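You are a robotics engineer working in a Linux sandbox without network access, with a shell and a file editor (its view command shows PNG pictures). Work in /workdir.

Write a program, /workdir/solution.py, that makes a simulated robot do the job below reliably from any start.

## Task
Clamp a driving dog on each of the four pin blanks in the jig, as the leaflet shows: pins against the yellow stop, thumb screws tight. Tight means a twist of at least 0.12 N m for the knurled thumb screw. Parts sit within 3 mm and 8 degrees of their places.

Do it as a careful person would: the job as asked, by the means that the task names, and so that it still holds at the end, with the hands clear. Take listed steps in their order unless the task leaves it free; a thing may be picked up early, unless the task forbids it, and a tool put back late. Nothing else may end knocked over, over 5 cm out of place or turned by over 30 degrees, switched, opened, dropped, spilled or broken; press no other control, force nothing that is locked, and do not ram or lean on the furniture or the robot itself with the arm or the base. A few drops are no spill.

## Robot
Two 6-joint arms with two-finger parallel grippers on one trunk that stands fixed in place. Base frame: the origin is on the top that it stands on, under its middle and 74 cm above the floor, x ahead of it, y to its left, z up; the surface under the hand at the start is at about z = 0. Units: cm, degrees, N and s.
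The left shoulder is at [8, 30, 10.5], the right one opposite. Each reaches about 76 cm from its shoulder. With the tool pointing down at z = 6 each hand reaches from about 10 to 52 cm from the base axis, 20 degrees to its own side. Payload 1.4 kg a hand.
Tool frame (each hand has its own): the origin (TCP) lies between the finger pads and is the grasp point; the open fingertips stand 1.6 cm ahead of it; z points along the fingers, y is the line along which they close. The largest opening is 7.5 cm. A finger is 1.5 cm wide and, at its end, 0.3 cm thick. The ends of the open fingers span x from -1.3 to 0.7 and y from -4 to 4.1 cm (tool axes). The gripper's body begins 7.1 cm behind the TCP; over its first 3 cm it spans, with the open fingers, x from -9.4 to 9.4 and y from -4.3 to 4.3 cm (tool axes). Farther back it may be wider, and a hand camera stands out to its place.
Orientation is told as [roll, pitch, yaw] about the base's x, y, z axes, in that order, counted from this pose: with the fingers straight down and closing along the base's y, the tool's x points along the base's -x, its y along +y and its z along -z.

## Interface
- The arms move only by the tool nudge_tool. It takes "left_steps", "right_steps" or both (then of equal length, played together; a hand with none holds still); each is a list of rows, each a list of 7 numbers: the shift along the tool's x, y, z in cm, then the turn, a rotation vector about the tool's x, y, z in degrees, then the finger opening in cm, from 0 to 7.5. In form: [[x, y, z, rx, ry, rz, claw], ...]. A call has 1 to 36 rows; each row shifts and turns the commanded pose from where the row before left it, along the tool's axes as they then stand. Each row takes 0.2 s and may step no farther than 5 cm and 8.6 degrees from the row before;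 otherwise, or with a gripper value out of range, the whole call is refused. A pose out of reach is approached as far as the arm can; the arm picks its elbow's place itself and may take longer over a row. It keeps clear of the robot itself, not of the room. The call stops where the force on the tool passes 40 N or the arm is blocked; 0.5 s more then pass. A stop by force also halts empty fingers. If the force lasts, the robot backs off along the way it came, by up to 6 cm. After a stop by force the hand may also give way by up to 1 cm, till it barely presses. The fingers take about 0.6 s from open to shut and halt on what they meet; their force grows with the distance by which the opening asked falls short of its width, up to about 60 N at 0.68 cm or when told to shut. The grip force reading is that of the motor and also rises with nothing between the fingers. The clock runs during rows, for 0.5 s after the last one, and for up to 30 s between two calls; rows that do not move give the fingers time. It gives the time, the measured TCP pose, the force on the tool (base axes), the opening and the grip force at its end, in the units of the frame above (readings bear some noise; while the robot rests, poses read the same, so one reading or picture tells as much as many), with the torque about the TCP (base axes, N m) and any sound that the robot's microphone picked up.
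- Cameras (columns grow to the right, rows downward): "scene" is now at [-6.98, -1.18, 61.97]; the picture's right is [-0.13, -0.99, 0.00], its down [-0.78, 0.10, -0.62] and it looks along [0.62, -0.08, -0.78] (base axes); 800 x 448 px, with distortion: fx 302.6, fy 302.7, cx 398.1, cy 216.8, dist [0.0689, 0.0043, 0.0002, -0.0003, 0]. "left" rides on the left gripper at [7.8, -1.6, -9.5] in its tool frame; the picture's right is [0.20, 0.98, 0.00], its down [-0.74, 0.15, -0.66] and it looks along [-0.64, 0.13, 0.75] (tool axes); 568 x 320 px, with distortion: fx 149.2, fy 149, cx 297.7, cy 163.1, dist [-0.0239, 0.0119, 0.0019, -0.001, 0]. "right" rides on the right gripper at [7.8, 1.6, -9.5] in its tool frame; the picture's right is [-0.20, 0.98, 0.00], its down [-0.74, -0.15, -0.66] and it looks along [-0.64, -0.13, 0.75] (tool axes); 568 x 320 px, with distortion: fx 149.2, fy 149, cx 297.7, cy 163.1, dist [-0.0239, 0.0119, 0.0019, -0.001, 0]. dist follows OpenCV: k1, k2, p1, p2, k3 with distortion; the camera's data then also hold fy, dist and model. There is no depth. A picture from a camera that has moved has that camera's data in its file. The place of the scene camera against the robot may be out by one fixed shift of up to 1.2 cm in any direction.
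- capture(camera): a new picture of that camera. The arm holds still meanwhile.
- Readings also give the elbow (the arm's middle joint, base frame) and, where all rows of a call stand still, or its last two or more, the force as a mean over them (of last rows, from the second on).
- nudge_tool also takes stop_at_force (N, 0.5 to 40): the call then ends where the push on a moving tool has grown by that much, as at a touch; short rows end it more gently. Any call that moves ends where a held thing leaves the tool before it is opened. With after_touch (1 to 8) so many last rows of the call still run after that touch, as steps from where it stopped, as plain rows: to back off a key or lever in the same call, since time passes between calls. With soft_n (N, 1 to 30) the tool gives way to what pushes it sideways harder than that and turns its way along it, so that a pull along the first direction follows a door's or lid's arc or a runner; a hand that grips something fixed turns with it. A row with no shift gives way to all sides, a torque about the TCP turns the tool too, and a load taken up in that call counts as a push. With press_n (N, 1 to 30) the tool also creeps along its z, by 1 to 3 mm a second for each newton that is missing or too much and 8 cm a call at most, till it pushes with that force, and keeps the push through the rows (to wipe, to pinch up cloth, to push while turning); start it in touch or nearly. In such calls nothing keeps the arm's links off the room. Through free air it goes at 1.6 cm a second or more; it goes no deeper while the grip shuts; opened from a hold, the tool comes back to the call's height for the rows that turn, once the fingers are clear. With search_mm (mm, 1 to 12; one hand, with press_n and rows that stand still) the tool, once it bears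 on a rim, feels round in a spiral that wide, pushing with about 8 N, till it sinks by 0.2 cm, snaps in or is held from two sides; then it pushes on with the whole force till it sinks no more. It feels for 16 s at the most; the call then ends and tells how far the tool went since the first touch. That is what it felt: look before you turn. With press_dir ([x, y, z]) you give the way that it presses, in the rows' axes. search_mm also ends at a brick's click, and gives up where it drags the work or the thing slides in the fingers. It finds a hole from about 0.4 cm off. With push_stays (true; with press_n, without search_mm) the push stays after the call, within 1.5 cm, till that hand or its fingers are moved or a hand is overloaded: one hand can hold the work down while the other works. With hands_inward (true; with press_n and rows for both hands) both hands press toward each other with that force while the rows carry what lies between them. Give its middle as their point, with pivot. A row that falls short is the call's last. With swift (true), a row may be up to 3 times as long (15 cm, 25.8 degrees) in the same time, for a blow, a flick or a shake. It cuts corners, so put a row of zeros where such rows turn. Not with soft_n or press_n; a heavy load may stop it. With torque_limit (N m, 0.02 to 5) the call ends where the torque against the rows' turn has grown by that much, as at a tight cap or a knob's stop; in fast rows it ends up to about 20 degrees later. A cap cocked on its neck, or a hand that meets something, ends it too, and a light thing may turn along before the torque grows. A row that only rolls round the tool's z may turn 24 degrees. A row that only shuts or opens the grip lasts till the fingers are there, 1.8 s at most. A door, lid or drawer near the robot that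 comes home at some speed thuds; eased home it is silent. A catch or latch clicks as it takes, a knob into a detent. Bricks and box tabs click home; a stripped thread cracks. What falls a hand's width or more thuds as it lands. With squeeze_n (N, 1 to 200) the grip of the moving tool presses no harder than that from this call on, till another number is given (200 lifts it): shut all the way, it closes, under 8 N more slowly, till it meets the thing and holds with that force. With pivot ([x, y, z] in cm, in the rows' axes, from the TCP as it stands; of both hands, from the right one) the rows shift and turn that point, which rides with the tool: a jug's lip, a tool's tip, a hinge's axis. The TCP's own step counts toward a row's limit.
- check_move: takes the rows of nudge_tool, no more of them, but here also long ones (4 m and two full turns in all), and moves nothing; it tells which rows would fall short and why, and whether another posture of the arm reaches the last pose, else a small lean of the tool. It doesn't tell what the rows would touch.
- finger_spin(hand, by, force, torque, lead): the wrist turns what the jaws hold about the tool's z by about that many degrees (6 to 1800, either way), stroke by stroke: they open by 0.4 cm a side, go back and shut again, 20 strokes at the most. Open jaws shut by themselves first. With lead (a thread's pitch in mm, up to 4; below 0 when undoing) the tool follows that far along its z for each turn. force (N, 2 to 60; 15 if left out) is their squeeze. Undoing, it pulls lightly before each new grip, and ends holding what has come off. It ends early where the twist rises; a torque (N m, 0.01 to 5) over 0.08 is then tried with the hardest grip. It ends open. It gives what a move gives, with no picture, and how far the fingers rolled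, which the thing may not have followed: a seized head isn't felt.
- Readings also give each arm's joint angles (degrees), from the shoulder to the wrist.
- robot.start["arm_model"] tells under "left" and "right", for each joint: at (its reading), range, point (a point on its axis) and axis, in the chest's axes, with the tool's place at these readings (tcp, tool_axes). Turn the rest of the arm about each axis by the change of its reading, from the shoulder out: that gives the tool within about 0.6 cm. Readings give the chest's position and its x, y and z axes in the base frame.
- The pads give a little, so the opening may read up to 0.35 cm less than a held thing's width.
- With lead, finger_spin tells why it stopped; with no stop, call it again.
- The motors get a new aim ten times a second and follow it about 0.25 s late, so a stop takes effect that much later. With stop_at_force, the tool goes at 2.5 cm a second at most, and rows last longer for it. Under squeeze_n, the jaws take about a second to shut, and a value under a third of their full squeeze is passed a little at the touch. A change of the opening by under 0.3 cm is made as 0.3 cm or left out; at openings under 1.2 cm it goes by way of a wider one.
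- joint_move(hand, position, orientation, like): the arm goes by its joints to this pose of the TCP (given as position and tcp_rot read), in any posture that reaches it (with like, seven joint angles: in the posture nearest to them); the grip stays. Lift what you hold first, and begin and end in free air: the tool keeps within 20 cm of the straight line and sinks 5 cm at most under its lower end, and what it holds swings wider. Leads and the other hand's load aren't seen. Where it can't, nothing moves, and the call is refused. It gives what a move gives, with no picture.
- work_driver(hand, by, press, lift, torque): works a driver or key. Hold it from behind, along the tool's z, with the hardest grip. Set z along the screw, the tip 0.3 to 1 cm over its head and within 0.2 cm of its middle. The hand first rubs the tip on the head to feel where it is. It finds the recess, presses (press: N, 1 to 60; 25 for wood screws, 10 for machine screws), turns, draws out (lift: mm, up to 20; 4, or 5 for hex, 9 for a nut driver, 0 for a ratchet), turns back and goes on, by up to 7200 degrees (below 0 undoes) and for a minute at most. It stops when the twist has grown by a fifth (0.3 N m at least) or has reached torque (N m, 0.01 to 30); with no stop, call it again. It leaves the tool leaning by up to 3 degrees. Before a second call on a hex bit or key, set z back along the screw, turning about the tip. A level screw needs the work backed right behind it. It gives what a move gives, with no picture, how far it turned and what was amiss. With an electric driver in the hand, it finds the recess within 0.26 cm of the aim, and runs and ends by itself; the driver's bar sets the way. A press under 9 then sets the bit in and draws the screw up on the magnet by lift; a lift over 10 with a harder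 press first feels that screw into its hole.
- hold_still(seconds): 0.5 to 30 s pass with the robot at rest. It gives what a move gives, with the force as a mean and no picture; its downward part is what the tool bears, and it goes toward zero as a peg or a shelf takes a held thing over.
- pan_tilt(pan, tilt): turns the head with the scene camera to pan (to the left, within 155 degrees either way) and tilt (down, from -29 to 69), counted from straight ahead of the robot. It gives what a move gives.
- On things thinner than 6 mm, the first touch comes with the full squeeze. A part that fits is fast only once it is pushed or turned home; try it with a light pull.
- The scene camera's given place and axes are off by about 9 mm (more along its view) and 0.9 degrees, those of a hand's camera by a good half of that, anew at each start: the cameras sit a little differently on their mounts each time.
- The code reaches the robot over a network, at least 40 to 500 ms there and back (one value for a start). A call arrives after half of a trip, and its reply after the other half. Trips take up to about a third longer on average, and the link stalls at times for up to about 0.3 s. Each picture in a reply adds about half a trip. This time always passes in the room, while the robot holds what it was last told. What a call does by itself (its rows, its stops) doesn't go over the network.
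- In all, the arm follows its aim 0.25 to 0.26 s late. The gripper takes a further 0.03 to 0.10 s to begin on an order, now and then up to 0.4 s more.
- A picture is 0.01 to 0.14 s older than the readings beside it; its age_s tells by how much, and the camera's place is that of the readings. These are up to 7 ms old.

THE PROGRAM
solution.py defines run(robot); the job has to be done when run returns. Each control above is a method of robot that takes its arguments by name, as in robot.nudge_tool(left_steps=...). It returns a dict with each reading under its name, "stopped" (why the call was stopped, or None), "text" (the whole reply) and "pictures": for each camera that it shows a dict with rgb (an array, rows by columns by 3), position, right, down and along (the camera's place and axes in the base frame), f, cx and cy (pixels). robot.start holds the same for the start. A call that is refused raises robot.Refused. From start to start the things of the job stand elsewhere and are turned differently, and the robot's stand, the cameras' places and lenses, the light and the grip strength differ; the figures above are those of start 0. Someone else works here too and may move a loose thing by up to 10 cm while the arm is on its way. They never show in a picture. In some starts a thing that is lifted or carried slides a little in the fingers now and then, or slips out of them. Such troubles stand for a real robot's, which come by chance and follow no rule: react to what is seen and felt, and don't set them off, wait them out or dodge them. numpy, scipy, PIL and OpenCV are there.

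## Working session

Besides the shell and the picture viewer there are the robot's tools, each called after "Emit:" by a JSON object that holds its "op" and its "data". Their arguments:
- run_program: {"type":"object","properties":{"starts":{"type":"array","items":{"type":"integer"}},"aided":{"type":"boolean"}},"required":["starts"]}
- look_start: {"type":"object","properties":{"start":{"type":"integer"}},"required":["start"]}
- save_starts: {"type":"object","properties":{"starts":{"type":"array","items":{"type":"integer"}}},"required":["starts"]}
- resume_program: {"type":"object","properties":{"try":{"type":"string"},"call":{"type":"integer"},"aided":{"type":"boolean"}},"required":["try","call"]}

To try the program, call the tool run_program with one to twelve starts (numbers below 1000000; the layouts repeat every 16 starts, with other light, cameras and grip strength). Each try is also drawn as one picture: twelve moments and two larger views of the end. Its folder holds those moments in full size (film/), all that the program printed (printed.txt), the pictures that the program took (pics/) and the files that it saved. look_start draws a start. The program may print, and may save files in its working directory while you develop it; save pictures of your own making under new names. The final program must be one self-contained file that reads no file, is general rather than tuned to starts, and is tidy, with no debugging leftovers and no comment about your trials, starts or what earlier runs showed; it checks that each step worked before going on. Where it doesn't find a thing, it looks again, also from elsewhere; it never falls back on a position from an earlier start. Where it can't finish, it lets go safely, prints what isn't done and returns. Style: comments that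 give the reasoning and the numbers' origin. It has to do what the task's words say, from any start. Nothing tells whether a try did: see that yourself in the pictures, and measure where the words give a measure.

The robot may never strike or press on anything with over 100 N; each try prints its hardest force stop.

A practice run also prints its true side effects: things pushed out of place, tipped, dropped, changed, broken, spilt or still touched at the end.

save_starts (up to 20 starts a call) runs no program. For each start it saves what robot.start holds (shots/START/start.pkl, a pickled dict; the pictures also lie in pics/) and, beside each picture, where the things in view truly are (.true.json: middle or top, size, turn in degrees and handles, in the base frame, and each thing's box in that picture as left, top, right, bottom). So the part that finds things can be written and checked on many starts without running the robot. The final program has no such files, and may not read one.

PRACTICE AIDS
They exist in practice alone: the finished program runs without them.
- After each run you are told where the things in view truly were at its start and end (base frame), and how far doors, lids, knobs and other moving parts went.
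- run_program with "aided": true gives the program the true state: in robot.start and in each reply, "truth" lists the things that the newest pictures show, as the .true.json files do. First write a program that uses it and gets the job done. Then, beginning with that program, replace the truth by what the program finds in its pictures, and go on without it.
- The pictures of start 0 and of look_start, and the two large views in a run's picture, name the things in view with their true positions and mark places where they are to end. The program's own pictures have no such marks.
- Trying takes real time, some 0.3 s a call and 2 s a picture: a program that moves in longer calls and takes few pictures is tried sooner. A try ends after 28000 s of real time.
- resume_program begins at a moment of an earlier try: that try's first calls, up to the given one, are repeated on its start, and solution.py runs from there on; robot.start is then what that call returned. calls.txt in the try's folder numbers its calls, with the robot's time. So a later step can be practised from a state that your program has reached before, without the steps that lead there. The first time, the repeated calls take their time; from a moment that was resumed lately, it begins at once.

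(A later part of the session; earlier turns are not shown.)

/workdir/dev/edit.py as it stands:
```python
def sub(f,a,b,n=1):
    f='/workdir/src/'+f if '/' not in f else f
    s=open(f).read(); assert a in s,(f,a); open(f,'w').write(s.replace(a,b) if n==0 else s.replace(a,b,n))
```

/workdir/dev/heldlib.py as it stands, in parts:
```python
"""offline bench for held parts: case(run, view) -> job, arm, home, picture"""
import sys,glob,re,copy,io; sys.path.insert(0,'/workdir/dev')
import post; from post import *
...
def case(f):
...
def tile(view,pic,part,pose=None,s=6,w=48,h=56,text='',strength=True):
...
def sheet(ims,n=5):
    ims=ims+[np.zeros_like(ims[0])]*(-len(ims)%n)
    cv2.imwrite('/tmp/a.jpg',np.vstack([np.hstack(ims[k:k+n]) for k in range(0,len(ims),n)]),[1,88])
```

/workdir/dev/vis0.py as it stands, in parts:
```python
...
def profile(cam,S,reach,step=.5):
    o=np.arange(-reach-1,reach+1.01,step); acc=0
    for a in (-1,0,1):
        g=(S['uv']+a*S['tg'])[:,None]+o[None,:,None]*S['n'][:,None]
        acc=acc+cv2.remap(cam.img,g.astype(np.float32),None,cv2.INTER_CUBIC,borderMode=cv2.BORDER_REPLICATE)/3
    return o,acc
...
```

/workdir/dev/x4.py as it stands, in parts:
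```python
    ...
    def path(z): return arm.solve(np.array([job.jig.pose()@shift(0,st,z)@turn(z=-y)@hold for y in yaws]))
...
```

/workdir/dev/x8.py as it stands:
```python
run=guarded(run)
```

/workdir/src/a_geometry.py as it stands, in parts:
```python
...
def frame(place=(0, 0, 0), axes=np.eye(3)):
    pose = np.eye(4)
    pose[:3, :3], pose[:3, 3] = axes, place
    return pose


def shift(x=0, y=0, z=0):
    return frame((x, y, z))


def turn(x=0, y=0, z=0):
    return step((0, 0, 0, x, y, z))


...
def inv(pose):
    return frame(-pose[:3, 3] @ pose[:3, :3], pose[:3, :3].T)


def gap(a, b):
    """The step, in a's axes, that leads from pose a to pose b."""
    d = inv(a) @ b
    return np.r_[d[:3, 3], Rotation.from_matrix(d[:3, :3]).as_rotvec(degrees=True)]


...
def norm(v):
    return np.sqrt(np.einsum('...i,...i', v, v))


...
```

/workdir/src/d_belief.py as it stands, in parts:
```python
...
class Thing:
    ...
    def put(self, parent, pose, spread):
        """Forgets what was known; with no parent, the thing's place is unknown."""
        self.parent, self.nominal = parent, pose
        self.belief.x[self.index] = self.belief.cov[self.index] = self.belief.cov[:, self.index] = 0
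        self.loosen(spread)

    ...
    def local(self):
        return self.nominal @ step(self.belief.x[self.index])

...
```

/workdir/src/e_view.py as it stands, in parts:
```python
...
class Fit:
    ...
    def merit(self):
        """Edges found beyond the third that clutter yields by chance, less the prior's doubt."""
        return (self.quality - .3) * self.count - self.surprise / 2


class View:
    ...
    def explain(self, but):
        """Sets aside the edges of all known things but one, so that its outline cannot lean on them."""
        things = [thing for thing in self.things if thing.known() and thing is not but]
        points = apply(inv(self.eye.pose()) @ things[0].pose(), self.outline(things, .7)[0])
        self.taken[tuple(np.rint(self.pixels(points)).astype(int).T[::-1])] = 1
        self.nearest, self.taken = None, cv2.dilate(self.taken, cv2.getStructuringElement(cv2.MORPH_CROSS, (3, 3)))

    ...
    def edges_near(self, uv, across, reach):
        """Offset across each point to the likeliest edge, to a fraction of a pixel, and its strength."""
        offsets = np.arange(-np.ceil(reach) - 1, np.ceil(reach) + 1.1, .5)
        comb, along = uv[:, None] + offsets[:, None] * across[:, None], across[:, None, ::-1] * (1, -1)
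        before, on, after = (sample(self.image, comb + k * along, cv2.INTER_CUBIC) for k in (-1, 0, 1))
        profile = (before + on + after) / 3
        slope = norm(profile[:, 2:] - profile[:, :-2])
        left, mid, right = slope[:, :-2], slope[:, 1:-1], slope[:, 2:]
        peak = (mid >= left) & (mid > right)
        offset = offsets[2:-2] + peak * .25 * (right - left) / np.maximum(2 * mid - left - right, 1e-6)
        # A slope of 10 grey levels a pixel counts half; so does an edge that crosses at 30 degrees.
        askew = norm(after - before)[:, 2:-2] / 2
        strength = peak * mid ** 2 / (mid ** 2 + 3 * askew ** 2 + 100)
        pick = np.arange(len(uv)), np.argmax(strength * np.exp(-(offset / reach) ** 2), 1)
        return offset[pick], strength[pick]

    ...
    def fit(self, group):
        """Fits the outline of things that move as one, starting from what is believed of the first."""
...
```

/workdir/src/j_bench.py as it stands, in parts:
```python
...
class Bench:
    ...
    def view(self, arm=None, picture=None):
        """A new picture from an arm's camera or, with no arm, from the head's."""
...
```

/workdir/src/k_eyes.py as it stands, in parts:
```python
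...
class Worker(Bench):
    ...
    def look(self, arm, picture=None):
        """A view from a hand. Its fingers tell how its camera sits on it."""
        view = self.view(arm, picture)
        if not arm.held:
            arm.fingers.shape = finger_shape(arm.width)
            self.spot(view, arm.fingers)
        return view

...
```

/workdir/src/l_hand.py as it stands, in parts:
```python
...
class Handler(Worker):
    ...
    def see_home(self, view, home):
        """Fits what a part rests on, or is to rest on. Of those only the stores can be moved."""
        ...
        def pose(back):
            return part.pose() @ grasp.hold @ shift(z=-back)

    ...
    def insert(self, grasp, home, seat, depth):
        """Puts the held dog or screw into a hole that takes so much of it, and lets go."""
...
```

View /tmp/a.jpg

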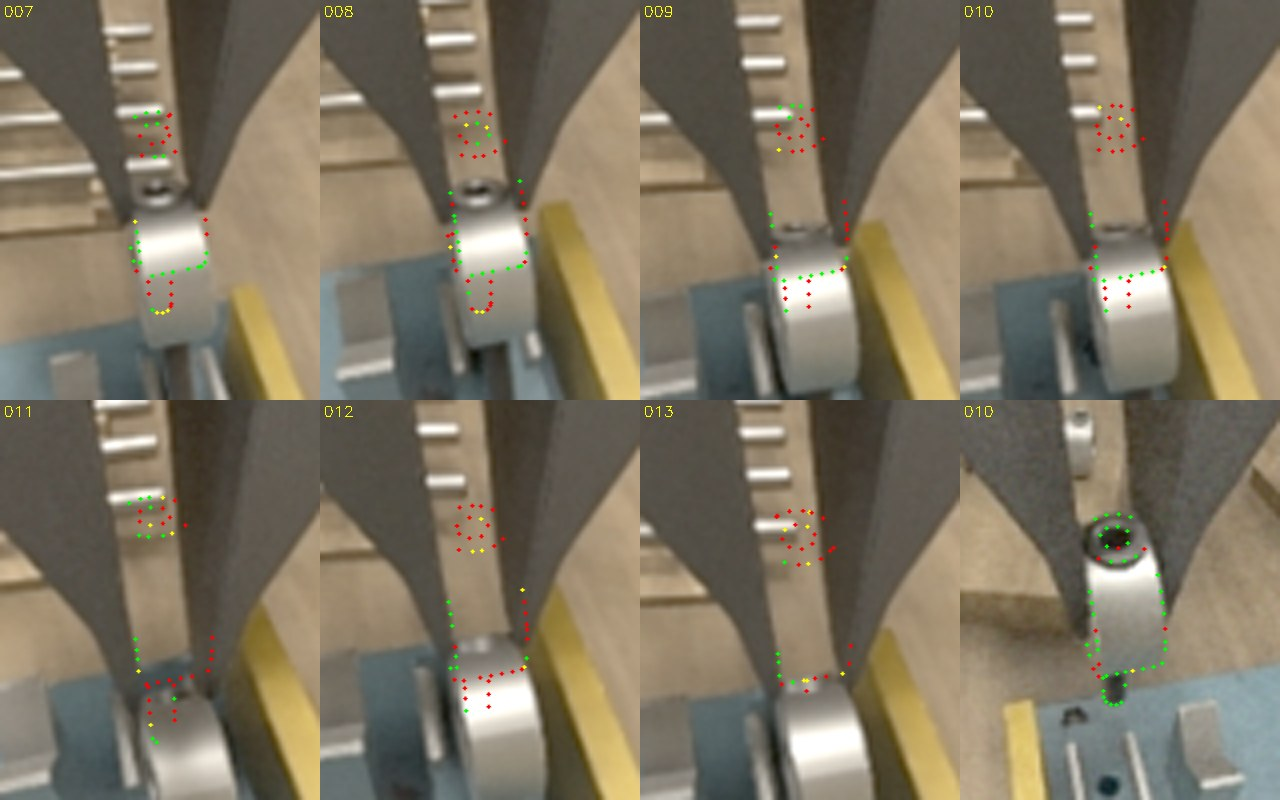

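```bash
cd /workdir/dev; . ./env.sh; cat > /tmp/e.py <<'E'
import sys; sys.path.insert(0,'/workdir/dev')
from edit import sub
sub('e_view.py','''        slope = norm(profile[:, 2:] - profile[:, :-2])
        left, mid, right = slope[:, :-2], slope[:, 1:-1], slope[:, 2:]
''','''        # A lens blurs light, which is about the square of a pixel's value; on the values
        # themselves, a blurred edge seems to lie up to a pixel inside its darker side.
        slope = norm(profile[:, 2:] ** 2 - profile[:, :-2] ** 2)
        left, mid, right = slope[:, :-2], slope[:, 1:-1], slope[:, 2:]
''')
sub('e_view.py','''        # A slope of 10 grey levels a pixel counts half; so does an edge that crosses at 30 degrees.
        askew = norm(after - before)[:, 2:-2] / 2
        strength = peak * mid ** 2 / (mid ** 2 + 3 * askew ** 2 + 100)
''','''        # An edge counts half if it crosses at 30 degrees, or is as faint as the grain of wood or picture.
        contrast, askew = norm(profile[:, 3:-1] - profile[:, 1:-3]), norm(after - before)[:, 2:-2] / 2
        faint = np.hypot(5, profile[:, 2:-2].mean(2) / 15)
        strength = peak * contrast ** 2 / (contrast ** 2 + 3 * askew ** 2 + faint ** 2)
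''')
E
python /tmp/e.py; cd ..; python dev/build.py dev/dbg.py dev/x8.py; cd dev; cat lib.py | head -12; cat > /tmp/t.py <<'E'
from heldlib import *
import time
ims=[]
for f in sorted(glob.glob('/workdir/runs/031_start211/held/*'))[:4]:
    job,arm,home,p,loc=case('/workdir/runs/031_start211/held/007.pkl'); base=arm.held.local()
    job,arm,home,p,loc=case(f); view=job.look(arm); job.see_home(view,home); part=arm.held; view.explain(but=part)
    R=[]; t=time.time()
    for z in np.arange(0,2.6,.5):
      for x in (-1,-.5,0,.5,1):
        for r in range(-45,46,15):
            part.put(arm,shift(x,0,z)@frame(base[:3,3])@turn(y=r)@frame(-base[:3,3])@base,np.kron(np.eye(2),base[:3,:3].T)*(.25,.02,.25,.3,7,.3)); fit=view.fit([part])
            R.append((fit.merit(),fit.quality,fit.count,inv(arm.pose())@view.eye.pose()@fit.pose))
    R.sort(key=lambda r:-r[0]); print(f[-7:],'time',time.time()-t,'base',base[:3,3],'down in tool',-arm.pose()[2,:3])
    for r in R[:3]: print('  ',np.round(r[:3],2),'shift',r[3][:3,3]-base[:3,3],'rot',base[:3,:3]@gap(base,r[3])[3:])
    part.put(arm,R[0][3],0); ims.append(tile(view,p,part,text=f[-7:-4],s=4,w=80,h=100))
sheet(ims,4)
E
python -W ignore /tmp/t.py 2>&1 | tail -24
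```

```text
"""dev helper: load the src modules into one namespace"""
import glob, os, sys, pickle, json, time
os.environ.setdefault('OPENBLAS_NUM_THREADS','1')
for _f in sorted(glob.glob('/workdir/src/[a-y]_*.py')):
    exec(compile(open(_f).read(),_f,'exec'),globals())
np.set_printoptions(precision=2,suppress=True,linewidth=200)
def start_of(i): return pickle.load(open(f'/workdir/shots/{i}/start.pkl','rb'))
def truth_of(i):
    out={}
    for c in ('scene','left','right'):
        for t in json.load(open(f'/workdir/shots/{i}/pics/000_{c}.true.json'))['things']: out[(t['name'],*t['centre'])]=t
    return list(out.values())
007.pkl time 13.65287470817566 base [-0.21  0.    1.18] down in tool [0.13 0.01 0.99]
   [22.85  0.73 55.  ] shift [1.08 0.   1.98] rot [ 0.04 22.93 -0.01]
   [20.4   0.65 58.  ] shift [1.01 0.   2.06] rot [-0.05 29.   -0.01]
   [19.2  0.7 49. ] shift [ 0.48 -0.    1.91] rot [-0.08 34.49 -0.04]
008.pkl time 13.927697658538818 base [-0.21  0.    1.18] down in tool [ 0.1  -0.01  0.99]
   [21.39  0.72 52.  ] shift [ 1.06 -0.01  1.98] rot [ 0.1  23.21 -0.06]
   [19.38  0.67 57.  ] shift [ 1.25 -0.    1.63] rot [ 0.02 21.13  0.01]
   [16.7   0.68 54.  ] shift [1.43 0.01 1.34] rot [-0.06 19.16  0.07]
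009.pkl time 14.993565082550049 base [-0.21  0.    1.18] down in tool [0.1  0.03 0.99]
   [20.76  0.64 69.  ] shift [1.28 0.02 1.92] rot [-0.2  33.97 -0.01]
   [19.52  0.63 61.  ] shift [1.22 0.   2.02] rot [-0.06 32.44 -0.08]
   [19.34  0.64 66.  ] shift [1.26 0.02 1.92] rot [-0.19 35.18  0.04]
010.pkl time 13.788304805755615 base [-0.21  0.    1.18] down in tool [0.1  0.05 0.99]
   [27.93  0.74 65.  ] shift [1.2  0.01 2.03] rot [-0.14 33.5  -0.07]
   [26.3   0.73 66.  ] shift [1.25 0.02 1.87] rot [-0.18 33.65  0.01]
   [24.22  0.7  69.  ] shift [1.22 0.02 1.92] rot [-0.18 34.62  0.01]
```

View /tmp/a.jpg

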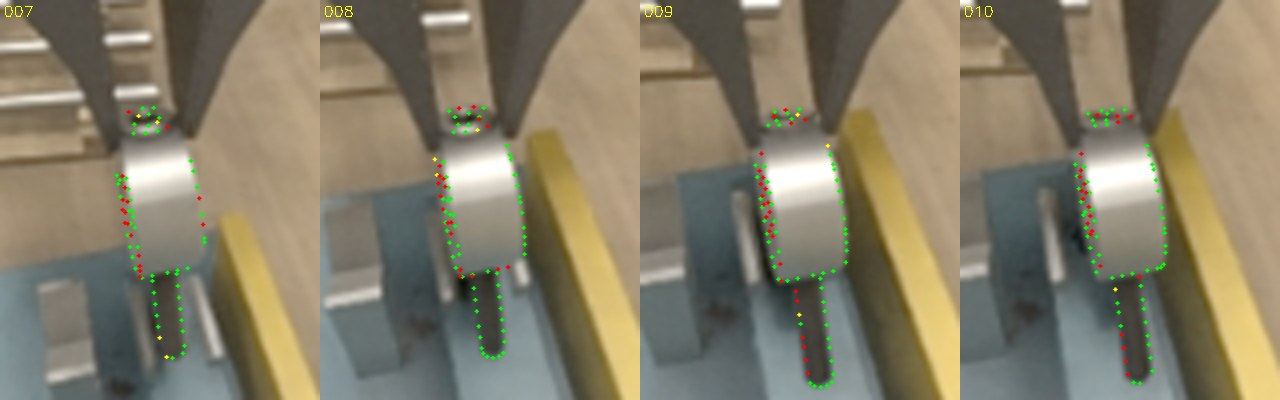

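```bash
cd /workdir; ls; ls src dev; wc -l src/*.py; cat dev/env.sh; ls runs | tail -30
```

```text
__pycache__
dev
pics
runs
shots
solution.py
src
start0
v001.jpg
v002.jpg
v003.jpg
v004.jpg
v005.jpg
v006.jpg
v007.jpg
v008.jpg
v009.jpg
v010.jpg
v011.jpg
v012.jpg
v013.jpg
v014.jpg
v015.jpg
v016.jpg
v017.jpg
v018.jpg
v019.jpg
v020.jpg
v021.jpg
v022.jpg
v023.jpg
v024.jpg
v025.jpg
v026.jpg
v027.jpg
v028.jpg
v029.jpg
v030.jpg
v031.jpg
v032.jpg
v033.jpg
v034.jpg
v035.jpg
v036.jpg
v037.jpg
v038.jpg
v039.jpg
v040.jpg
v041.jpg
v042.jpg
v043.jpg
v044.jpg
v045.jpg
v046.jpg
v047.jpg
v048.jpg
v049.jpg
v050.jpg
v051.jpg
v052.jpg
v053.jpg
dev:
ba.py
base0.py
build.py
cal.py
crop.py
ctx.sh
dbg.py
drops.py
dry.py
e1.py
e2.py
e3.py
edit.py
env.sh
find_test.py
fing.pkl
fing.py
held.py
heldlib.py
kin0.py
layouts.py
leads.py
lib.py
parts.py
plan_test.py
post.py
sheet.py
show.py
stat.py
tail.sh
v001.jpg
v002.jpg
v003.jpg
v004.jpg
v005.jpg
v006.jpg
v007.jpg
v008.jpg
v009.jpg
v010.jpg
v011.jpg
v012.jpg
v013.jpg
v014.jpg
v015.jpg
v016.jpg
v017.jpg
v018.jpg
v019.jpg
v020.jpg
v021.jpg
v022.jpg
v023.jpg
v024.jpg
v025.jpg
v026.jpg
v027.jpg
v028.jpg
v029.jpg
v030.jpg
v031.jpg
v032.jpg
v033.jpg
v034.jpg
v035.jpg
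v036.jpg
v037.jpg
v038.jpg
v039.jpg
v040.jpg
v041.jpg
v042.jpg
v043.jpg
v044.jpg
v045.jpg
v046.jpg
v047.jpg
v048.jpg
v049.jpg
v050.jpg
v051.jpg
v052.jpg
v053.jpg
v054.jpg
v055.jpg
v056.jpg
v057.jpg
v058.jpg
v059.jpg
v060.jpg
v061.jpg
v062.jpg
v063.jpg
v064.jpg
v065.jpg
v066.jpg
v067.jpg
v068.jpg
v069.jpg
v070.jpg
v071.jpg
v072.jpg
v073.jpg
v074.jpg
v075.jpg
v076.jpg
v077.jpg
v078.jpg
v079.jpg
v080.jpg
v081.jpg
v082.jpg
v083.jpg
v084.jpg
v085.jpg
v086.jpg
v087.jpg
v088.jpg
v089.jpg
v090.jpg
v091.jpg
v092.jpg
v093.jpg
v094.jpg
v095.jpg
v096.jpg
v097.jpg
v098.jpg
v099.jpg
v100.jpg
v101.jpg
v102.jpg
v103.jpg
v104.jpg
v105.jpg
v106.jpg
v107.jpg
v108.jpg
v109.jpg
v110.jpg
v111.jpg
v112.jpg
v113.jpg
v114.jpg
v115.jpg
v116.jpg
v117.jpg
v118.jpg
v119.jpg
v120.jpg
v121.jpg
v122.jpg
v123.jpg
v124.jpg
v125.jpg
v126.jpg
v127.jpg
v128.jpg
v129.jpg
v130.jpg
v131.jpg
v132.jpg
v133.jpg
v134.jpg
v135.jpg
v136.jpg
v137.jpg
v138.jpg
v139.jpg
v140.jpg
v141.jpg
v142.jpg
v143.jpg
v144.jpg
v145.jpg
v146.jpg
v147.jpg
v148.jpg
v149.jpg
v150.jpg
v151.jpg
v152.jpg
v153.jpg
v154.jpg
v155.jpg
v156.jpg
v157.jpg
v158.jpg
v159.jpg
v160.jpg
v161.jpg
v162.jpg
v163.jpg
v164.jpg
v165.jpg
v166.jpg
v167.jpg
v168.jpg
v169.jpg
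v170.jpg
v171.jpg
v172.jpg
v173.jpg
v174.jpg
v175.jpg
v176.jpg
v177.jpg
v178.jpg
v179.jpg
v180.jpg
v181.jpg
v182.jpg
v183.jpg
v184.jpg
v185.jpg
v186.jpg
v187.jpg
v188.jpg
v189.jpg
v190.jpg
v191.jpg
v192.jpg
v193.jpg
v194.jpg
v195.jpg
v196.jpg
v197.jpg
v198.jpg
v199.jpg
v200.jpg
v201.jpg
v202.jpg
v203.jpg
v204.jpg
v205.jpg
v206.jpg
v207.jpg
v208.jpg
v209.jpg
v210.jpg
v211.jpg
v212.jpg
v213.jpg
v214.jpg
v215.jpg
v216.jpg
v217.jpg
v218.jpg
v219.jpg
v220.jpg
v221.jpg
v222.jpg
v223.jpg
v224.jpg
v225.jpg
v226.jpg
v227.jpg
v228.jpg
v229.jpg
v230.jpg
v231.jpg
v232.jpg
v233.jpg
v234.jpg
v235.jpg
v236.jpg
v237.jpg
v238.jpg
v239.jpg
v240.jpg
v241.jpg
v242.jpg
v243.jpg
v244.jpg
v245.jpg
v246.jpg
v247.jpg
v248.jpg
v249.jpg
v250.jpg
v251.jpg
v252.jpg
v253.jpg
v254.jpg
v255.jpg
v256.jpg
v257.jpg
v258.jpg
v259.jpg
v260.jpg
v261.jpg
v262.jpg
v263.jpg
v264.jpg
v265.jpg
v266.jpg
v267.jpg
v268.jpg
v269.jpg
v270.jpg
v271.jpg
v272.jpg
v273.jpg
v274.jpg
v275.jpg
v276.jpg
v277.jpg
v278.jpg
v279.jpg
v280.jpg
v281.jpg
v282.jpg
v283.jpg
v284.jpg
v285.jpg
v286.jpg
v287.jpg
v288.jpg
v289.jpg
v290.jpg
v291.jpg
v292.jpg
v293.jpg
v294.jpg
v295.jpg
v296.jpg
v297.jpg
v298.jpg
v299.jpg
v300.jpg
v301.jpg
v302.jpg
v303.jpg
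v304.jpg
v305.jpg
v306.jpg
v307.jpg
v308.jpg
v309.jpg
v310.jpg
v311.jpg
v312.jpg
v313.jpg
v314.jpg
v315.jpg
v316.jpg
v317.jpg
v318.jpg
v319.jpg
v320.jpg
v321.jpg
v322.jpg
v323.jpg
v324.jpg
v325.jpg
v326.jpg
v327.jpg
v328.jpg
v329.jpg
v330.jpg
v331.jpg
v332.jpg
v333.jpg
v334.jpg
v335.jpg
v336.jpg
v337.jpg
v338.jpg
v339.jpg
v340.jpg
v341.jpg
v342.jpg
v343.jpg
v344.jpg
v345.jpg
v346.jpg
v347.jpg
v348.jpg
v349.jpg
v350.jpg
v351.jpg
v352.jpg
v353.jpg
v354.jpg
v355.jpg
v356.jpg
v357.jpg
v358.jpg
v359.jpg
v360.jpg
v361.jpg
v362.jpg
v363.jpg
v364.jpg
v365.jpg
v366.jpg
v367.jpg
v368.jpg
v369.jpg
v370.jpg
v371.jpg
v372.jpg
v373.jpg
v374.jpg
v375.jpg
v376.jpg
v377.jpg
v378.jpg
v379.jpg
v380.jpg
v381.jpg
v382.jpg
v383.jpg
v384.jpg
v385.jpg
v386.jpg
v387.jpg
v388.jpg
v389.jpg
v390.jpg
v391.jpg
v392.jpg
v393.jpg
v394.jpg
v395.jpg
v396.jpg
v397.jpg
v398.jpg
v399.jpg
v400.jpg
v401.jpg
v402.jpg
v403.jpg
v404.jpg
v405.jpg
v406.jpg
v407.jpg
v408.jpg
v409.jpg
v410.jpg
v411.jpg
v412.jpg
v413.jpg
v414.jpg
v415.jpg
v416.jpg
v417.jpg
v418.jpg
v419.jpg
v420.jpg
v421.jpg
v422.jpg
v423.jpg
v424.jpg
v425.jpg
v426.jpg
v427.jpg
v428.jpg
v429.jpg
v430.jpg
v431.jpg
v432.jpg
v433.jpg
v434.jpg
v435.jpg
v436.jpg
v437.jpg
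v438.jpg
v439.jpg
v440.jpg
v441.jpg
v442.jpg
v443.jpg
v444.jpg
v445.jpg
v446.jpg
v447.jpg
v448.jpg
v449.jpg
v450.jpg
v451.jpg
v452.jpg
v453.jpg
v454.jpg
v455.jpg
v456.jpg
v457.jpg
v458.jpg
v459.jpg
v460.jpg
v461.jpg
v462.jpg
v463.jpg
v464.jpg
v465.jpg
v466.jpg
v467.jpg
v468.jpg
v469.jpg
v470.jpg
v471.jpg
v472.jpg
v473.jpg
v474.jpg
v475.jpg
v476.jpg
v477.jpg
v478.jpg
v479.jpg
v480.jpg
v481.jpg
v482.jpg
v483.jpg
v484.jpg
v485.jpg
v486.jpg
v487.jpg
v488.jpg
v489.jpg
v490.jpg
v491.jpg
v492.jpg
v493.jpg
v494.jpg
v495.jpg
v496.jpg
v497.jpg
vis0.py
x1.py
x10.py
x11.py
x2.py
x3.py
x4.py
x5.py
x6.py
x7.py
x8.py
x9.py

src:
a_geometry.py
b_chain.py
c_shapes.py
d_belief.py
e_view.py
f_plan_view.py
g_arm.py
h_room.py
i_grasp.py
j_bench.py
k_eyes.py
l_hand.py
m_job.py
m_loose.py
n_run.py
    88 src/a_geometry.py
   120 src/b_chain.py
   166 src/c_shapes.py
   106 src/d_belief.py
   251 src/e_view.py
   109 src/f_plan_view.py
   273 src/g_arm.py
   135 src/h_room.py
    81 src/i_grasp.py
    87 src/j_bench.py
   149 src/k_eyes.py
   189 src/l_hand.py
   264 src/m_job.py
   191 src/m_loose.py
   114 src/n_run.py
  2323 total
export OPENBLAS_NUM_THREADS=1 MALLOC_TRIM_THRESHOLD_=1000000000 MALLOC_MMAP_THRESHOLD_=1000000000
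export PYTHONPATH=$PYTHONPATH:/workdir/dev
029_start0
029_start1
029_start14
029_start3
029_start4
029_start6
030_start200
030_start201
030_start202
030_start203
030_start204
030_start205
030_start206
030_start207
030_start208
030_start209
030_start210
030_start211
031_start201
031_start202
031_start203
031_start204
031_start205
031_start209
031_start210
031_start211
031_start212
031_start213
031_start214
031_start215
```

```bash
cd /workdir; cat src/a_geometry.py src/b_chain.py src/c_shapes.py src/d_belief.py
```

```text
"""Clamps a driving dog on each of four pin blanks, in the leaflet's order: dogs, pins, thumb screws.

The holes leave under a millimetre of room, while the arms read centimetres wrong and stick in
their joints. So the program keeps one estimate (a Kalman filter) of where each thing is and of how
each arm and camera errs, feeds it by fitting the things' outlines to the pictures, and steers the
joints with their friction allowed for. Units: cm, degrees, N. A pose is a 4 x 4 matrix.
"""
from contextlib import suppress
from itertools import islice

import cv2
import numpy as np
from scipy.fft import irfft2, rfft2
from scipy.optimize import linear_sum_assignment
from scipy.sparse.csgraph import dijkstra
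from scipy.spatial.transform import Rotation


class Trouble(Exception):
    """A step did not work; the text says what was seen or felt."""


class Stopped(Trouble):
    """The robot did not carry a move through."""


class Missing(Trouble):
    def __init__(self, thing):
        super().__init__(f'the {thing.kind} is not seen where it should be')
        self.thing = thing


# ---------------------------------------------------------------------------------- geometry

def frame(place=(0, 0, 0), axes=np.eye(3)):
    pose = np.eye(4)
    pose[:3, :3], pose[:3, 3] = axes, place
    return pose


def shift(x=0, y=0, z=0):
    return frame((x, y, z))


def turn(x=0, y=0, z=0):
    return step((0, 0, 0, x, y, z))


def step(move):
    """The pose reached by a shift (first three numbers) and a rotation vector (last three)."""
    return frame(move[:3], cv2.Rodrigues(np.radians(np.array(move[3:], float)))[0])


def inv(pose):
    return frame(-pose[:3, 3] @ pose[:3, :3], pose[:3, :3].T)


def gap(a, b):
    """The step, in a's axes, that leads from pose a to pose b."""
    d = inv(a) @ b
    return np.r_[d[:3, 3], Rotation.from_matrix(d[:3, :3]).as_rotvec(degrees=True)]


def apply(pose, points):
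    return np.asarray(points) @ pose[:3, :3].T + pose[:3, 3]


def norm(v):
    return np.sqrt(np.einsum('...i,...i', v, v))


def unit(v):
    return v / (norm(v)[..., None] + 1e-12)


def angle(a, b):
    return np.degrees(np.arccos(np.clip(np.einsum('...i,...i', unit(a), unit(b)), -1, 1)))


def line(a, b, count):
    """Poses along the straight way from a to b, without a itself."""
    return np.array([a @ step(gap(a, b) * k / count) for k in range(1, count + 1)])


UP = np.array([0., 0, 1])
DOWNWARD = np.diag([-1., 1, -1, 1])  # the tool's pose at roll = pitch = yaw = 0


# -------------------------------------------------------------------------------- kinematics

JOINTS = [0, 1, 3, 4, 5, 6]  # of the seven angles in a reading, the third never moves
SQUARE = np.array([0., 0, 90, 0, 90, 0])  # upper arm upright, forearm and tool straight ahead
TIP = 1.6  # the fingertips stand this far ahead of the TCP


def hand_balls():
    """Balls that fill the gripper, as (x, y, z, radius, finger) with the fingers shut.

    A finger is a wedge whose outline was measured in the hand cameras' pictures; the body's
    sizes are those of the robot's description.
    """
    balls = []
    for z in (1.45, 1, .5, 0, -.6, -1.3, -2.1, -3, -4, -5, -6.2):
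        back = np.interp(-z, (-1.6, 3.7, 4.8), (-.8, -4.6, -9.4))
        front = np.interp(-z, (-1.6, 1.3), (.5, .7))
        radius = np.interp(-z, (-1.6, 1.3, 5), (.15, .4, 1.35))
        count = int((front - back - 2 * radius) / max(.6, 1.5 * radius)) + 2
        for x in np.linspace(back + radius, front - radius, count):
            balls += [(x, side * radius, z, radius, side) for side in (-1, 1)]
    balls += [(x, y, -8.3, 1.5, 0) for x in (-8, -5.6, -3.2, -.7) for y in (-2.9, 0, 2.9)]
    balls += [(-4.4, 0, z, 3.3, 0) for z in (-11, -14, -17)]
    return np.array(balls + [(-8, 0, -10, 1.6, 0)])


HAND_BALLS = hand_balls()
# (link, ahead of the base axis, height, radius) in the square posture, from the scene pictures
LINK_BALLS = np.array(
    [(0, 0, 3, 4.6), (0, 1, 9.5, 5), (1, 2, 16, 3.6), (1, 2, 21, 3.6), (1, 2, 26, 4),
     (1, 2, 31, 5), (1, 2, 37, 5.5), (2, 5, 43, 5.8), (2, 12, 44, 4.5), (2, 17, 44, 4.2),
     (2, 22, 44, 4.2), (2, 27, 43.5, 4.5), (3, 30, 46, 4), (3, 34, 48.5, 3.8)])


class Chain:
    """One arm as its motors see it: poses from joint angles and back, for many at once."""

    def __init__(self, start, side):
        model = start['arm_model'][side]
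        chest = frame(start['chest position'], np.transpose(start['chest axes']))
        self.low, self.high = np.array(model['range'], float)[JOINTS].T
        self.zero = np.array(model['at'])[JOINTS]
        self.points = apply(chest, model['point'])[JOINTS]
        self.axes = unit(np.array(model['axis'])[JOINTS] @ chest[:3, :3].T)
        axes = Rotation.from_matrix(np.transpose(model['tool_axes'])).as_matrix()
        self.tcp = chest @ frame(model['tcp'], axes)
        # Counted from the square posture, the links' lengths can be read off directly.
        self.points, self.axes, self.tcp = self.joints(SQUARE)
        self.zero = SQUARE
        self.base = self.points[0]

    def links(self, q):
        """How each link has moved from the posture self.zero."""
        a = np.radians(q - self.zero)[..., None, None]
        k = np.cross(np.eye(3), self.axes[:, None])
        links = np.zeros(a.shape[:-2] + (4, 4))
        links[..., :3, :3] = np.eye(3) + np.sin(a) * k + (1 - np.cos(a)) * (k @ k)
        links[..., :3, 3] = self.points - (links[..., :3, :3] @ self.points[..., None])[..., 0]
        links[..., 3, 3] = 1
        for j in range(1, 6):
            links[..., j, :, :] = links[..., j - 1, :, :] @ links[..., j, :, :]
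        return links

    def tool(self, q):
        return self.links(q)[..., 5, :, :] @ self.tcp

    def joints(self, q):
        """Each joint's point and axis, and the tool's pose."""
        links = self.links(q)
        points = (links[:, :3, :3] @ self.points[..., None])[..., 0] + links[:, :3, 3]
        return points, (links[:, :3, :3] @ self.axes[..., None])[..., 0], links[5] @ self.tcp

    def jacobian(self, q):
        """The tool's step, in its own axes, for a degree of each joint."""
        points, axes, tool = self.joints(q)
        moves = np.radians(np.cross(axes, tool[:3, 3] - points))
        return np.c_[moves @ tool[:3, :3], axes @ tool[:3, :3]].T

    def solve(self, poses):
        """Elbow-up joint angles for the poses; NaN beyond the arm's length."""
        shoulder, elbow, wrist, crossing = self.points[1:5].copy()
        crossing[2] = self.points[5, 2]  # where the last two joints' axes meet
        upper, fore, neck = norm(elbow - shoulder), norm(wrist - elbow), crossing[0] - wrist[0]
        w = poses[..., :3, :3] @ apply(inv(self.tcp), crossing) + poses[..., :3, 3] - self.base
        swing = np.arctan2(w[..., 1], w[..., 0])
        a = poses[..., :3, :3] @ self.tcp[:3, :3].T
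        c, s = np.cos(swing)[..., None], np.sin(swing)[..., None]
        ahead, aside = c * a[..., 0, :] + s * a[..., 1, :], c * a[..., 1, :] - s * a[..., 0, :]
        pitch = np.arctan2(-a[..., 2, 0], ahead[..., 0])
        yaw = np.arcsin(np.clip(aside[..., 0], -1, 1))
        roll = np.arctan2(-aside[..., 2], aside[..., 1])
        r = norm(w[..., :2]) - neck * np.cos(pitch) - (shoulder - self.base)[0]
        z = w[..., 2] + neck * np.sin(pitch) - (shoulder - self.base)[2]
        bend = (r * r + z * z - upper ** 2 - fore ** 2) / (2 * upper * fore)
        bend = np.arccos(np.where(abs(bend) < 1, bend, np.nan))
        lean = np.arctan2(r, z) - np.arctan2(fore * np.sin(bend), upper + fore * np.cos(bend))
        bend = bend + np.arcsin((wrist - elbow)[2] / fore) - np.pi / 2
        q = np.stack([swing, lean, bend, pitch - lean - bend, yaw, roll], -1)
        return SQUARE + np.degrees(q) * np.sign(self.axes.sum(1))

    def margin(self, q):
        """Degrees left to the nearest limit.

        The elbow is kept from straightening (at 14) and the shoulder from leaning far back,
        where no camera has looked.
        """
        low = np.maximum(self.low, (-180, -45, 20, -180, 10, -180))
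        return np.nan_to_num(np.minimum(q - low, self.high - q).min(-1), nan=-99)

    def balls(self, q, hand):
        """Centres of the link balls and then of the hand's balls, for each posture in q."""
        links = self.links(q)
        own = links[..., LINK_BALLS[:, 0].astype(int), :3, :]
        x, y = self.base[0] + LINK_BALLS[:, 1:2], self.base[1]
        arm = own[..., 0] * x + own[..., 1] * y + own[..., 2] * LINK_BALLS[:, 2:3] + own[..., 3]
        tool = links[..., 5, :, :] @ self.tcp
        held = hand[:, :3] @ np.swapaxes(tool[..., :3, :3], -1, -2) + tool[..., None, :3, 3]
        return np.concatenate([arm, held], -2), np.r_[LINK_BALLS[:, 3], hand[:, 3]]


# ------------------------------------------------------------------------------------ shapes
# All sizes were measured by fitting these outlines to close pictures from several sides.

class Shape:
    """Edges for the cameras to find, convex lumps that hide things, and bounds for the arms."""

    def __init__(self):
        self.edges, self.lumps, self.bounds = [], [], []

    @staticmethod
    def layout(outline, level, axis):
        points = np.full((len(outline), 3), float(level))
        points[:, [(axis + 1) % 3, (axis + 2) % 3]] = outline
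        return points

    def prism(self, outline, low, high, axis=2, smooth=False, lumps=(slice(None),), foot=True):
        """An anticlockwise outline drawn out along an axis.

        A smooth side shows only as a silhouette. lumps splits a hollow outline into convex parts.
        Without foot, the lower edges are left out: they are lost in shadow or in the next part.
        """
        a, b, end = self.layout(outline, low, axis), self.layout(outline, high, axis), np.eye(3)[axis]
        sides = unit(np.cross(np.roll(a, -1, 0) - a, end))
        for i in range(len(a)):
            self.edges += [(b[i - 1], b[i], sides[i - 1], end, False),
                           (a[i], b[i], sides[i - 1], sides[i], smooth)]
            if foot:
                self.edges.append((a[i - 1], a[i], sides[i - 1], -end, False))
        for part in lumps:
            sides = unit(np.cross(np.roll(a[part], -1, 0) - a[part], end))
            self.lumps.append(np.c_[np.r_[sides, [end, -end]],
                                    np.r_[(sides * a[part]).sum(1), high, -low]])
        axes = np.roll(np.eye(3), 2 - axis, 1)
        corner, far = a.min(0), b.max(0)
        self.bounds.append((frame((corner + far) / 2, axes), (far - corner) @ axes / 2, smooth))
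        return self

    def box(self, x0, x1, y0, y1, z0, z1, **options):
        return self.prism([(x0, y0), (x1, y0), (x1, y1), (x0, y1)], z0, z1, **options)

    @staticmethod
    def circle(middle, radius, count):
        t = (np.arange(count) + .5) * 2 * np.pi / count
        return middle + radius * (1 + 3.3 / count ** 2) * np.c_[np.cos(t), np.sin(t)]

    def rod(self, radius, low, high, axis=2, middle=(0, 0), **options):
        return self.prism(self.circle(middle, radius, 24), low, high, axis, True, **options)

    def rim(self, radius, level, axis=2, middle=(0, 0), facing=1):
        """The mouth of a hole."""
        a, out = self.layout(self.circle(middle, radius, 16), level, axis), np.eye(3)[axis] * facing
        self.edges += [(a[i - 1], a[i], out, out, False) for i in range(16)]
        return self

    def done(self):
        """Packs the lists into arrays and lays points 1.2 mm apart along the edges."""
        a, b, self.face1, self.face2, self.smooth = map(np.array, zip(*self.edges))
        counts = np.ceil(norm(b - a) / .12).astype(int)
        self.owner = np.repeat(np.arange(len(a)), counts)
        along = np.concatenate([(np.arange(n) + .5) / n for n in counts])[:, None]
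        self.points = a[self.owner] + along * (b - a)[self.owner]
        self.strides = ((b - a) / counts[:, None])[self.owner]
        self.middles = (a + b) / 2
        self.planes = np.concatenate(self.lumps)
        self.first = np.cumsum([0] + [len(lump) for lump in self.lumps[:-1]])
        corner, far = np.r_[a, b].min(0), np.r_[a, b].max(0)
        self.hull = (frame((corner + far) / 2), (far - corner) / 2, False)
        return self

    def hides(self, eye, points):
        """Whether the sight lines from eye to the points pass through the shape."""
        rise = (points - eye) @ self.planes[:, :3].T + 1e-9
        reach = (self.planes[:, 3] - .03 - self.planes[:, :3] @ eye) / rise
        enter = np.maximum.reduceat(np.where(rise < 0, reach, 0), self.first, 1)
        leave = np.minimum.reduceat(np.where(rise > 0, reach, 1), self.first, 1)
        return (enter < leave).any(1)


# The jig's origin is on the table under the middle of the row of holes; x points to the stop.
STATIONS = (-10.5, -3.5, 3.5, 10.5)
RAIL_TOP, STOP_FACE, AXIS_HEIGHT = 4.02, 2.13, 5.64
V_BLOCKS, V_HALF = (-10.6, -3.4), .7


def jig_shape():
    jig = Shape().box(-12.71, 3.25, -15.86, 15.86, 0, .86, foot=False)
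    jig.box(-1.19, 1.23, -12.98, 12.98, .86, RAIL_TOP).box(STOP_FACE, 3.12, -12.96, 12.96, .86, 6.34)
    cheek = np.array([(RAIL_TOP, .775), (4.49, .775), (4.86, .924), (4.86, 1.21), (RAIL_TOP, 1.21)])
    vee = np.array([(0, .86), (1.49, .86), (1.49, 6.05), (1.24, 6.05), (0, 4.815),
                    (-1.24, 6.05), (-1.49, 6.05), (-1.49, .86)])
    for y in STATIONS:
        jig.prism(cheek, y - 1.4, y + 1.4, 1).prism(cheek[::-1] * (1, -1), y - 1.4, y + 1.4, 1)
        jig.rim(.37, RAIL_TOP, middle=(0, y))
        for x in V_BLOCKS:
            jig.prism(vee + (y, 0), x - V_HALF, x + V_HALF, 0, lumps=(slice(5), [4, 5, 6, 7, 0]))
    return jig.done()


# A dog's origin is the middle of its ring, x along the bore, z toward the threaded boss.
BOSS_TOP, TAIL = 1.9, 4.6
# A screw's origin is the middle of its head, a pin's its own middle with x along it.
HEAD_RADIUS, HEAD_HALF, SHANK = 1.09, .5, 2.3
PIN_RADIUS, PIN_HALF = .6, 7.5


def dog_shape():
    dog = Shape().rod(1.7, -.69, .69, 0).rim(.78, .69, 0).rim(.78, -.69, 0, facing=-1)
    dog.rod(.65, 1.4, BOSS_TOP, foot=False).rim(.3, BOSS_TOP)
    return dog.rod(.3, -TAIL, -1.5).done()


def rest_shape():
    rest = Shape()
    for side in (-1, 1):
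        y0, y1 = sorted((3.43 * side, 5. * side))
        rest.box(-8.2, 8.2, y0, y1, 0, 2)
        for x in np.add.outer(PIN_PLACES, (-1.035, 1.035)).ravel():
            rest.box(x - .345, x + .345, y0, y1, 2, 2.68, foot=False)
        rest.box(7.4 * side - .8, 7.4 * side + .8, -3.43, 3.43, 0, .8)
    return rest.done()


def sheet_at(height):
    """How far behind its easel's middle the leaflet is at a height: it leans back by 30 degrees."""
    return height * .571 - 9.9


def leaflet_shape():
    """An A3 sheet on an easel. Only the sheet is sought; the easel is given its full width."""
    low, high = (sheet_at(.4), .4), (sheet_at(26.1), 26.1)
    sheet = Shape().prism([low, (low[0] + .3, .3), (high[0] + .3, 26), high], -21.2, 21.2, 0)
    corners = np.array([(-21.2, *low), (21.2, *low), (21.2, *high), (-21.2, *high)])
    front = np.array([0, -.87, .5])
    sheet.edges = [(corners[i - 1], corners[i], front, -front, False) for i in range(4)]
    sheet.bounds = [(shift(0, sheet_at(13.2), 13.2) @ turn(-30), np.array([21.2, .3, 15]), False),
                    (shift(0, 5.5, 10) @ turn(20), np.array([21.2, .3, 10.6]), False),
                    (shift(0, 0, .3), np.array([21.2, 9.65, .3]), False)]
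    return sheet.done()


PIN_PLACES = (-6.3, -2.1, 2.1, 6.3)
SHAPES = {
    'jig': jig_shape(),
    'leaflet': leaflet_shape(),
    'dog': dog_shape(),
    'pin': Shape().rod(PIN_RADIUS, .06 - PIN_HALF, PIN_HALF - .06, 0).done(),
    'screw': Shape().rod(HEAD_RADIUS, -HEAD_HALF, HEAD_HALF).rod(.3, -SHANK, -.4).done(),
    'dog block': Shape().box(-5.75, 5.75, -5.25, 5.25, 0, 2.8).done(),
    'pin rest': rest_shape(),
    'screw block': Shape().box(-4.5, 4.5, -4.5, 4.5, 0, 1.72).done(),
}
STORES = {'dog': 'dog block', 'pin': 'pin rest', 'screw': 'screw block'}
# where the parts wait in their stores
PLACES = {
    'dog': [shift(x, y, 5) @ turn(z=90) for x in (-3.2, 3.2) for y in (-3.2, 3.2)],
    'pin': [shift(x, 0, 2.6) @ turn(z=90) for x in PIN_PLACES],
    'screw': [shift(x, y, 2.7) for x in (-2.6, 2.6) for y in (-2.6, 2.6)],
}
# balls (x, y, z, radius) round a part that is carried
PART_BALLS = {
    'dog': np.array([(0, 0, 0, 1.8)] + [(0, 0, z, .35) for z in np.linspace(-TAIL + .3, -2, 4)]),
    'pin': np.array([(x, 0, 0, .7) for x in np.linspace(-7, 7, 13)]),
    'screw': np.array([(0, 0, 0, 1.2), (0, 0, .3 - SHANK, .35)]),
}


# ------------------------------------------------------------------------------- the estimate

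class Belief:
    """A Kalman filter over all unknown errors. It also stands for the base frame."""
    kind = 'table'

    def __init__(self):
        self.x, self.cov = np.zeros(0), np.zeros((0, 0))

    def pose(self):
        return np.eye(4)

    def unknowns(self):
        return np.zeros(0, int)

    def add(self, spread):
        index = np.arange(len(spread)) + len(self.x)
        self.x, self.cov = np.pad(self.x, (0, len(index))), np.pad(self.cov, (0, len(index)))
        self.loosen(index, spread)
        return index

    def loosen(self, index, spread):
        """Adds doubt: a spread for each unknown, or a matrix with a likely step in each column."""
        steps = spread if np.ndim(spread) == 2 else np.eye(len(index)) * spread
        self.cov[np.ix_(index, index)] += steps @ steps.T

    def relation(self, a, b):
        """b's pose in a's frame, the unknowns that bear on it, and its step for each of them."""
        index = np.setxor1d(a.unknowns(), b.unknowns())
        pose, slopes = inv(a.pose()) @ b.pose(), []
        for i in index:
            self.x[i] += 1e-4
            d = inv(a.pose() @ pose) @ b.pose() * 1e4
            self.x[i] -= 1e-4
            slopes.append([*d[:3, 3], *np.degrees([d[2, 1], d[0, 2], d[1, 0]])])
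        return pose, index, np.transpose(slopes)

    def expect(self, a, b):
        """b's pose in a's frame and the covariance of its error, in b's axes."""
        pose, index, slopes = self.relation(a, b)
        return pose, slopes @ self.cov[np.ix_(index, index)] @ slopes.T + 1e-6 * np.eye(6)

    def learn(self, a, b, pose, weight, pull=np.zeros(6)):
        """Takes in a measurement of b's pose in a's frame.

        It comes as the curvature (weight) and slope (pull) of its log likelihood at pose, so
        that it may leave some directions open. The second round mends the linearisation.
        """
        before = self.x.copy()
        for _ in range(2):
            now, index, slopes = self.relation(a, b)
            cross = self.cov[:, index] @ slopes.T
            gain = cross @ np.linalg.inv(np.eye(6) + weight @ slopes @ cross[index])
            miss = slopes @ (self.x - before)[index] - gap(pose, now)
            self.x = before + gain @ (weight @ miss + pull)
        self.cov -= gain @ weight @ cross.T
        self.cov = (self.cov + self.cov.T) / 2


class Thing:
    """Something rigid whose pose on its parent (the table, a store, a hand) is uncertain."""

    def __init__(self, belief, kind, parent=None, pose=np.eye(4), spread=np.zeros(6)):
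        self.belief, self.kind, self.shape = belief, kind, SHAPES.get(kind)
        self.index = belief.add(np.zeros(6))
        self.put(parent, pose, spread)

    def put(self, parent, pose, spread):
        """Forgets what was known; with no parent, the thing's place is unknown."""
        self.parent, self.nominal = parent, pose
        self.belief.x[self.index] = self.belief.cov[self.index] = self.belief.cov[:, self.index] = 0
        self.loosen(spread)

    def loosen(self, spread):
        self.belief.loosen(self.index, spread)

    def pass_to(self, parent, spread, snap=None):
        """Changes the parent and keeps what is known of the pose.

        snap turns that pose into the one that the new parent enforces, and also gives the
        directions (rows of steps) in which it does.
        """
        pose, index, slopes = self.belief.relation(parent, self)
        if snap:
            pose, fixed = snap(pose)
            slopes = slopes - fixed.T @ fixed @ slopes
        cov = self.belief.cov
        cross = slopes @ cov[index]
        cross[:, self.index] = cross[:, index] @ slopes.T
        cov[self.index], cov[:, self.index] = cross, cross.T
        self.parent, self.nominal, self.belief.x[self.index] = parent, pose, 0
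        self.loosen(spread)

    def local(self):
        return self.nominal @ step(self.belief.x[self.index])

    def pose(self):
        return self.parent.pose() @ self.local()

    def unknowns(self):
        return np.r_[self.parent.unknowns(), self.index]

    def known(self):
        return self.parent is not None and (not isinstance(self.parent, Thing) or self.parent.known())
```

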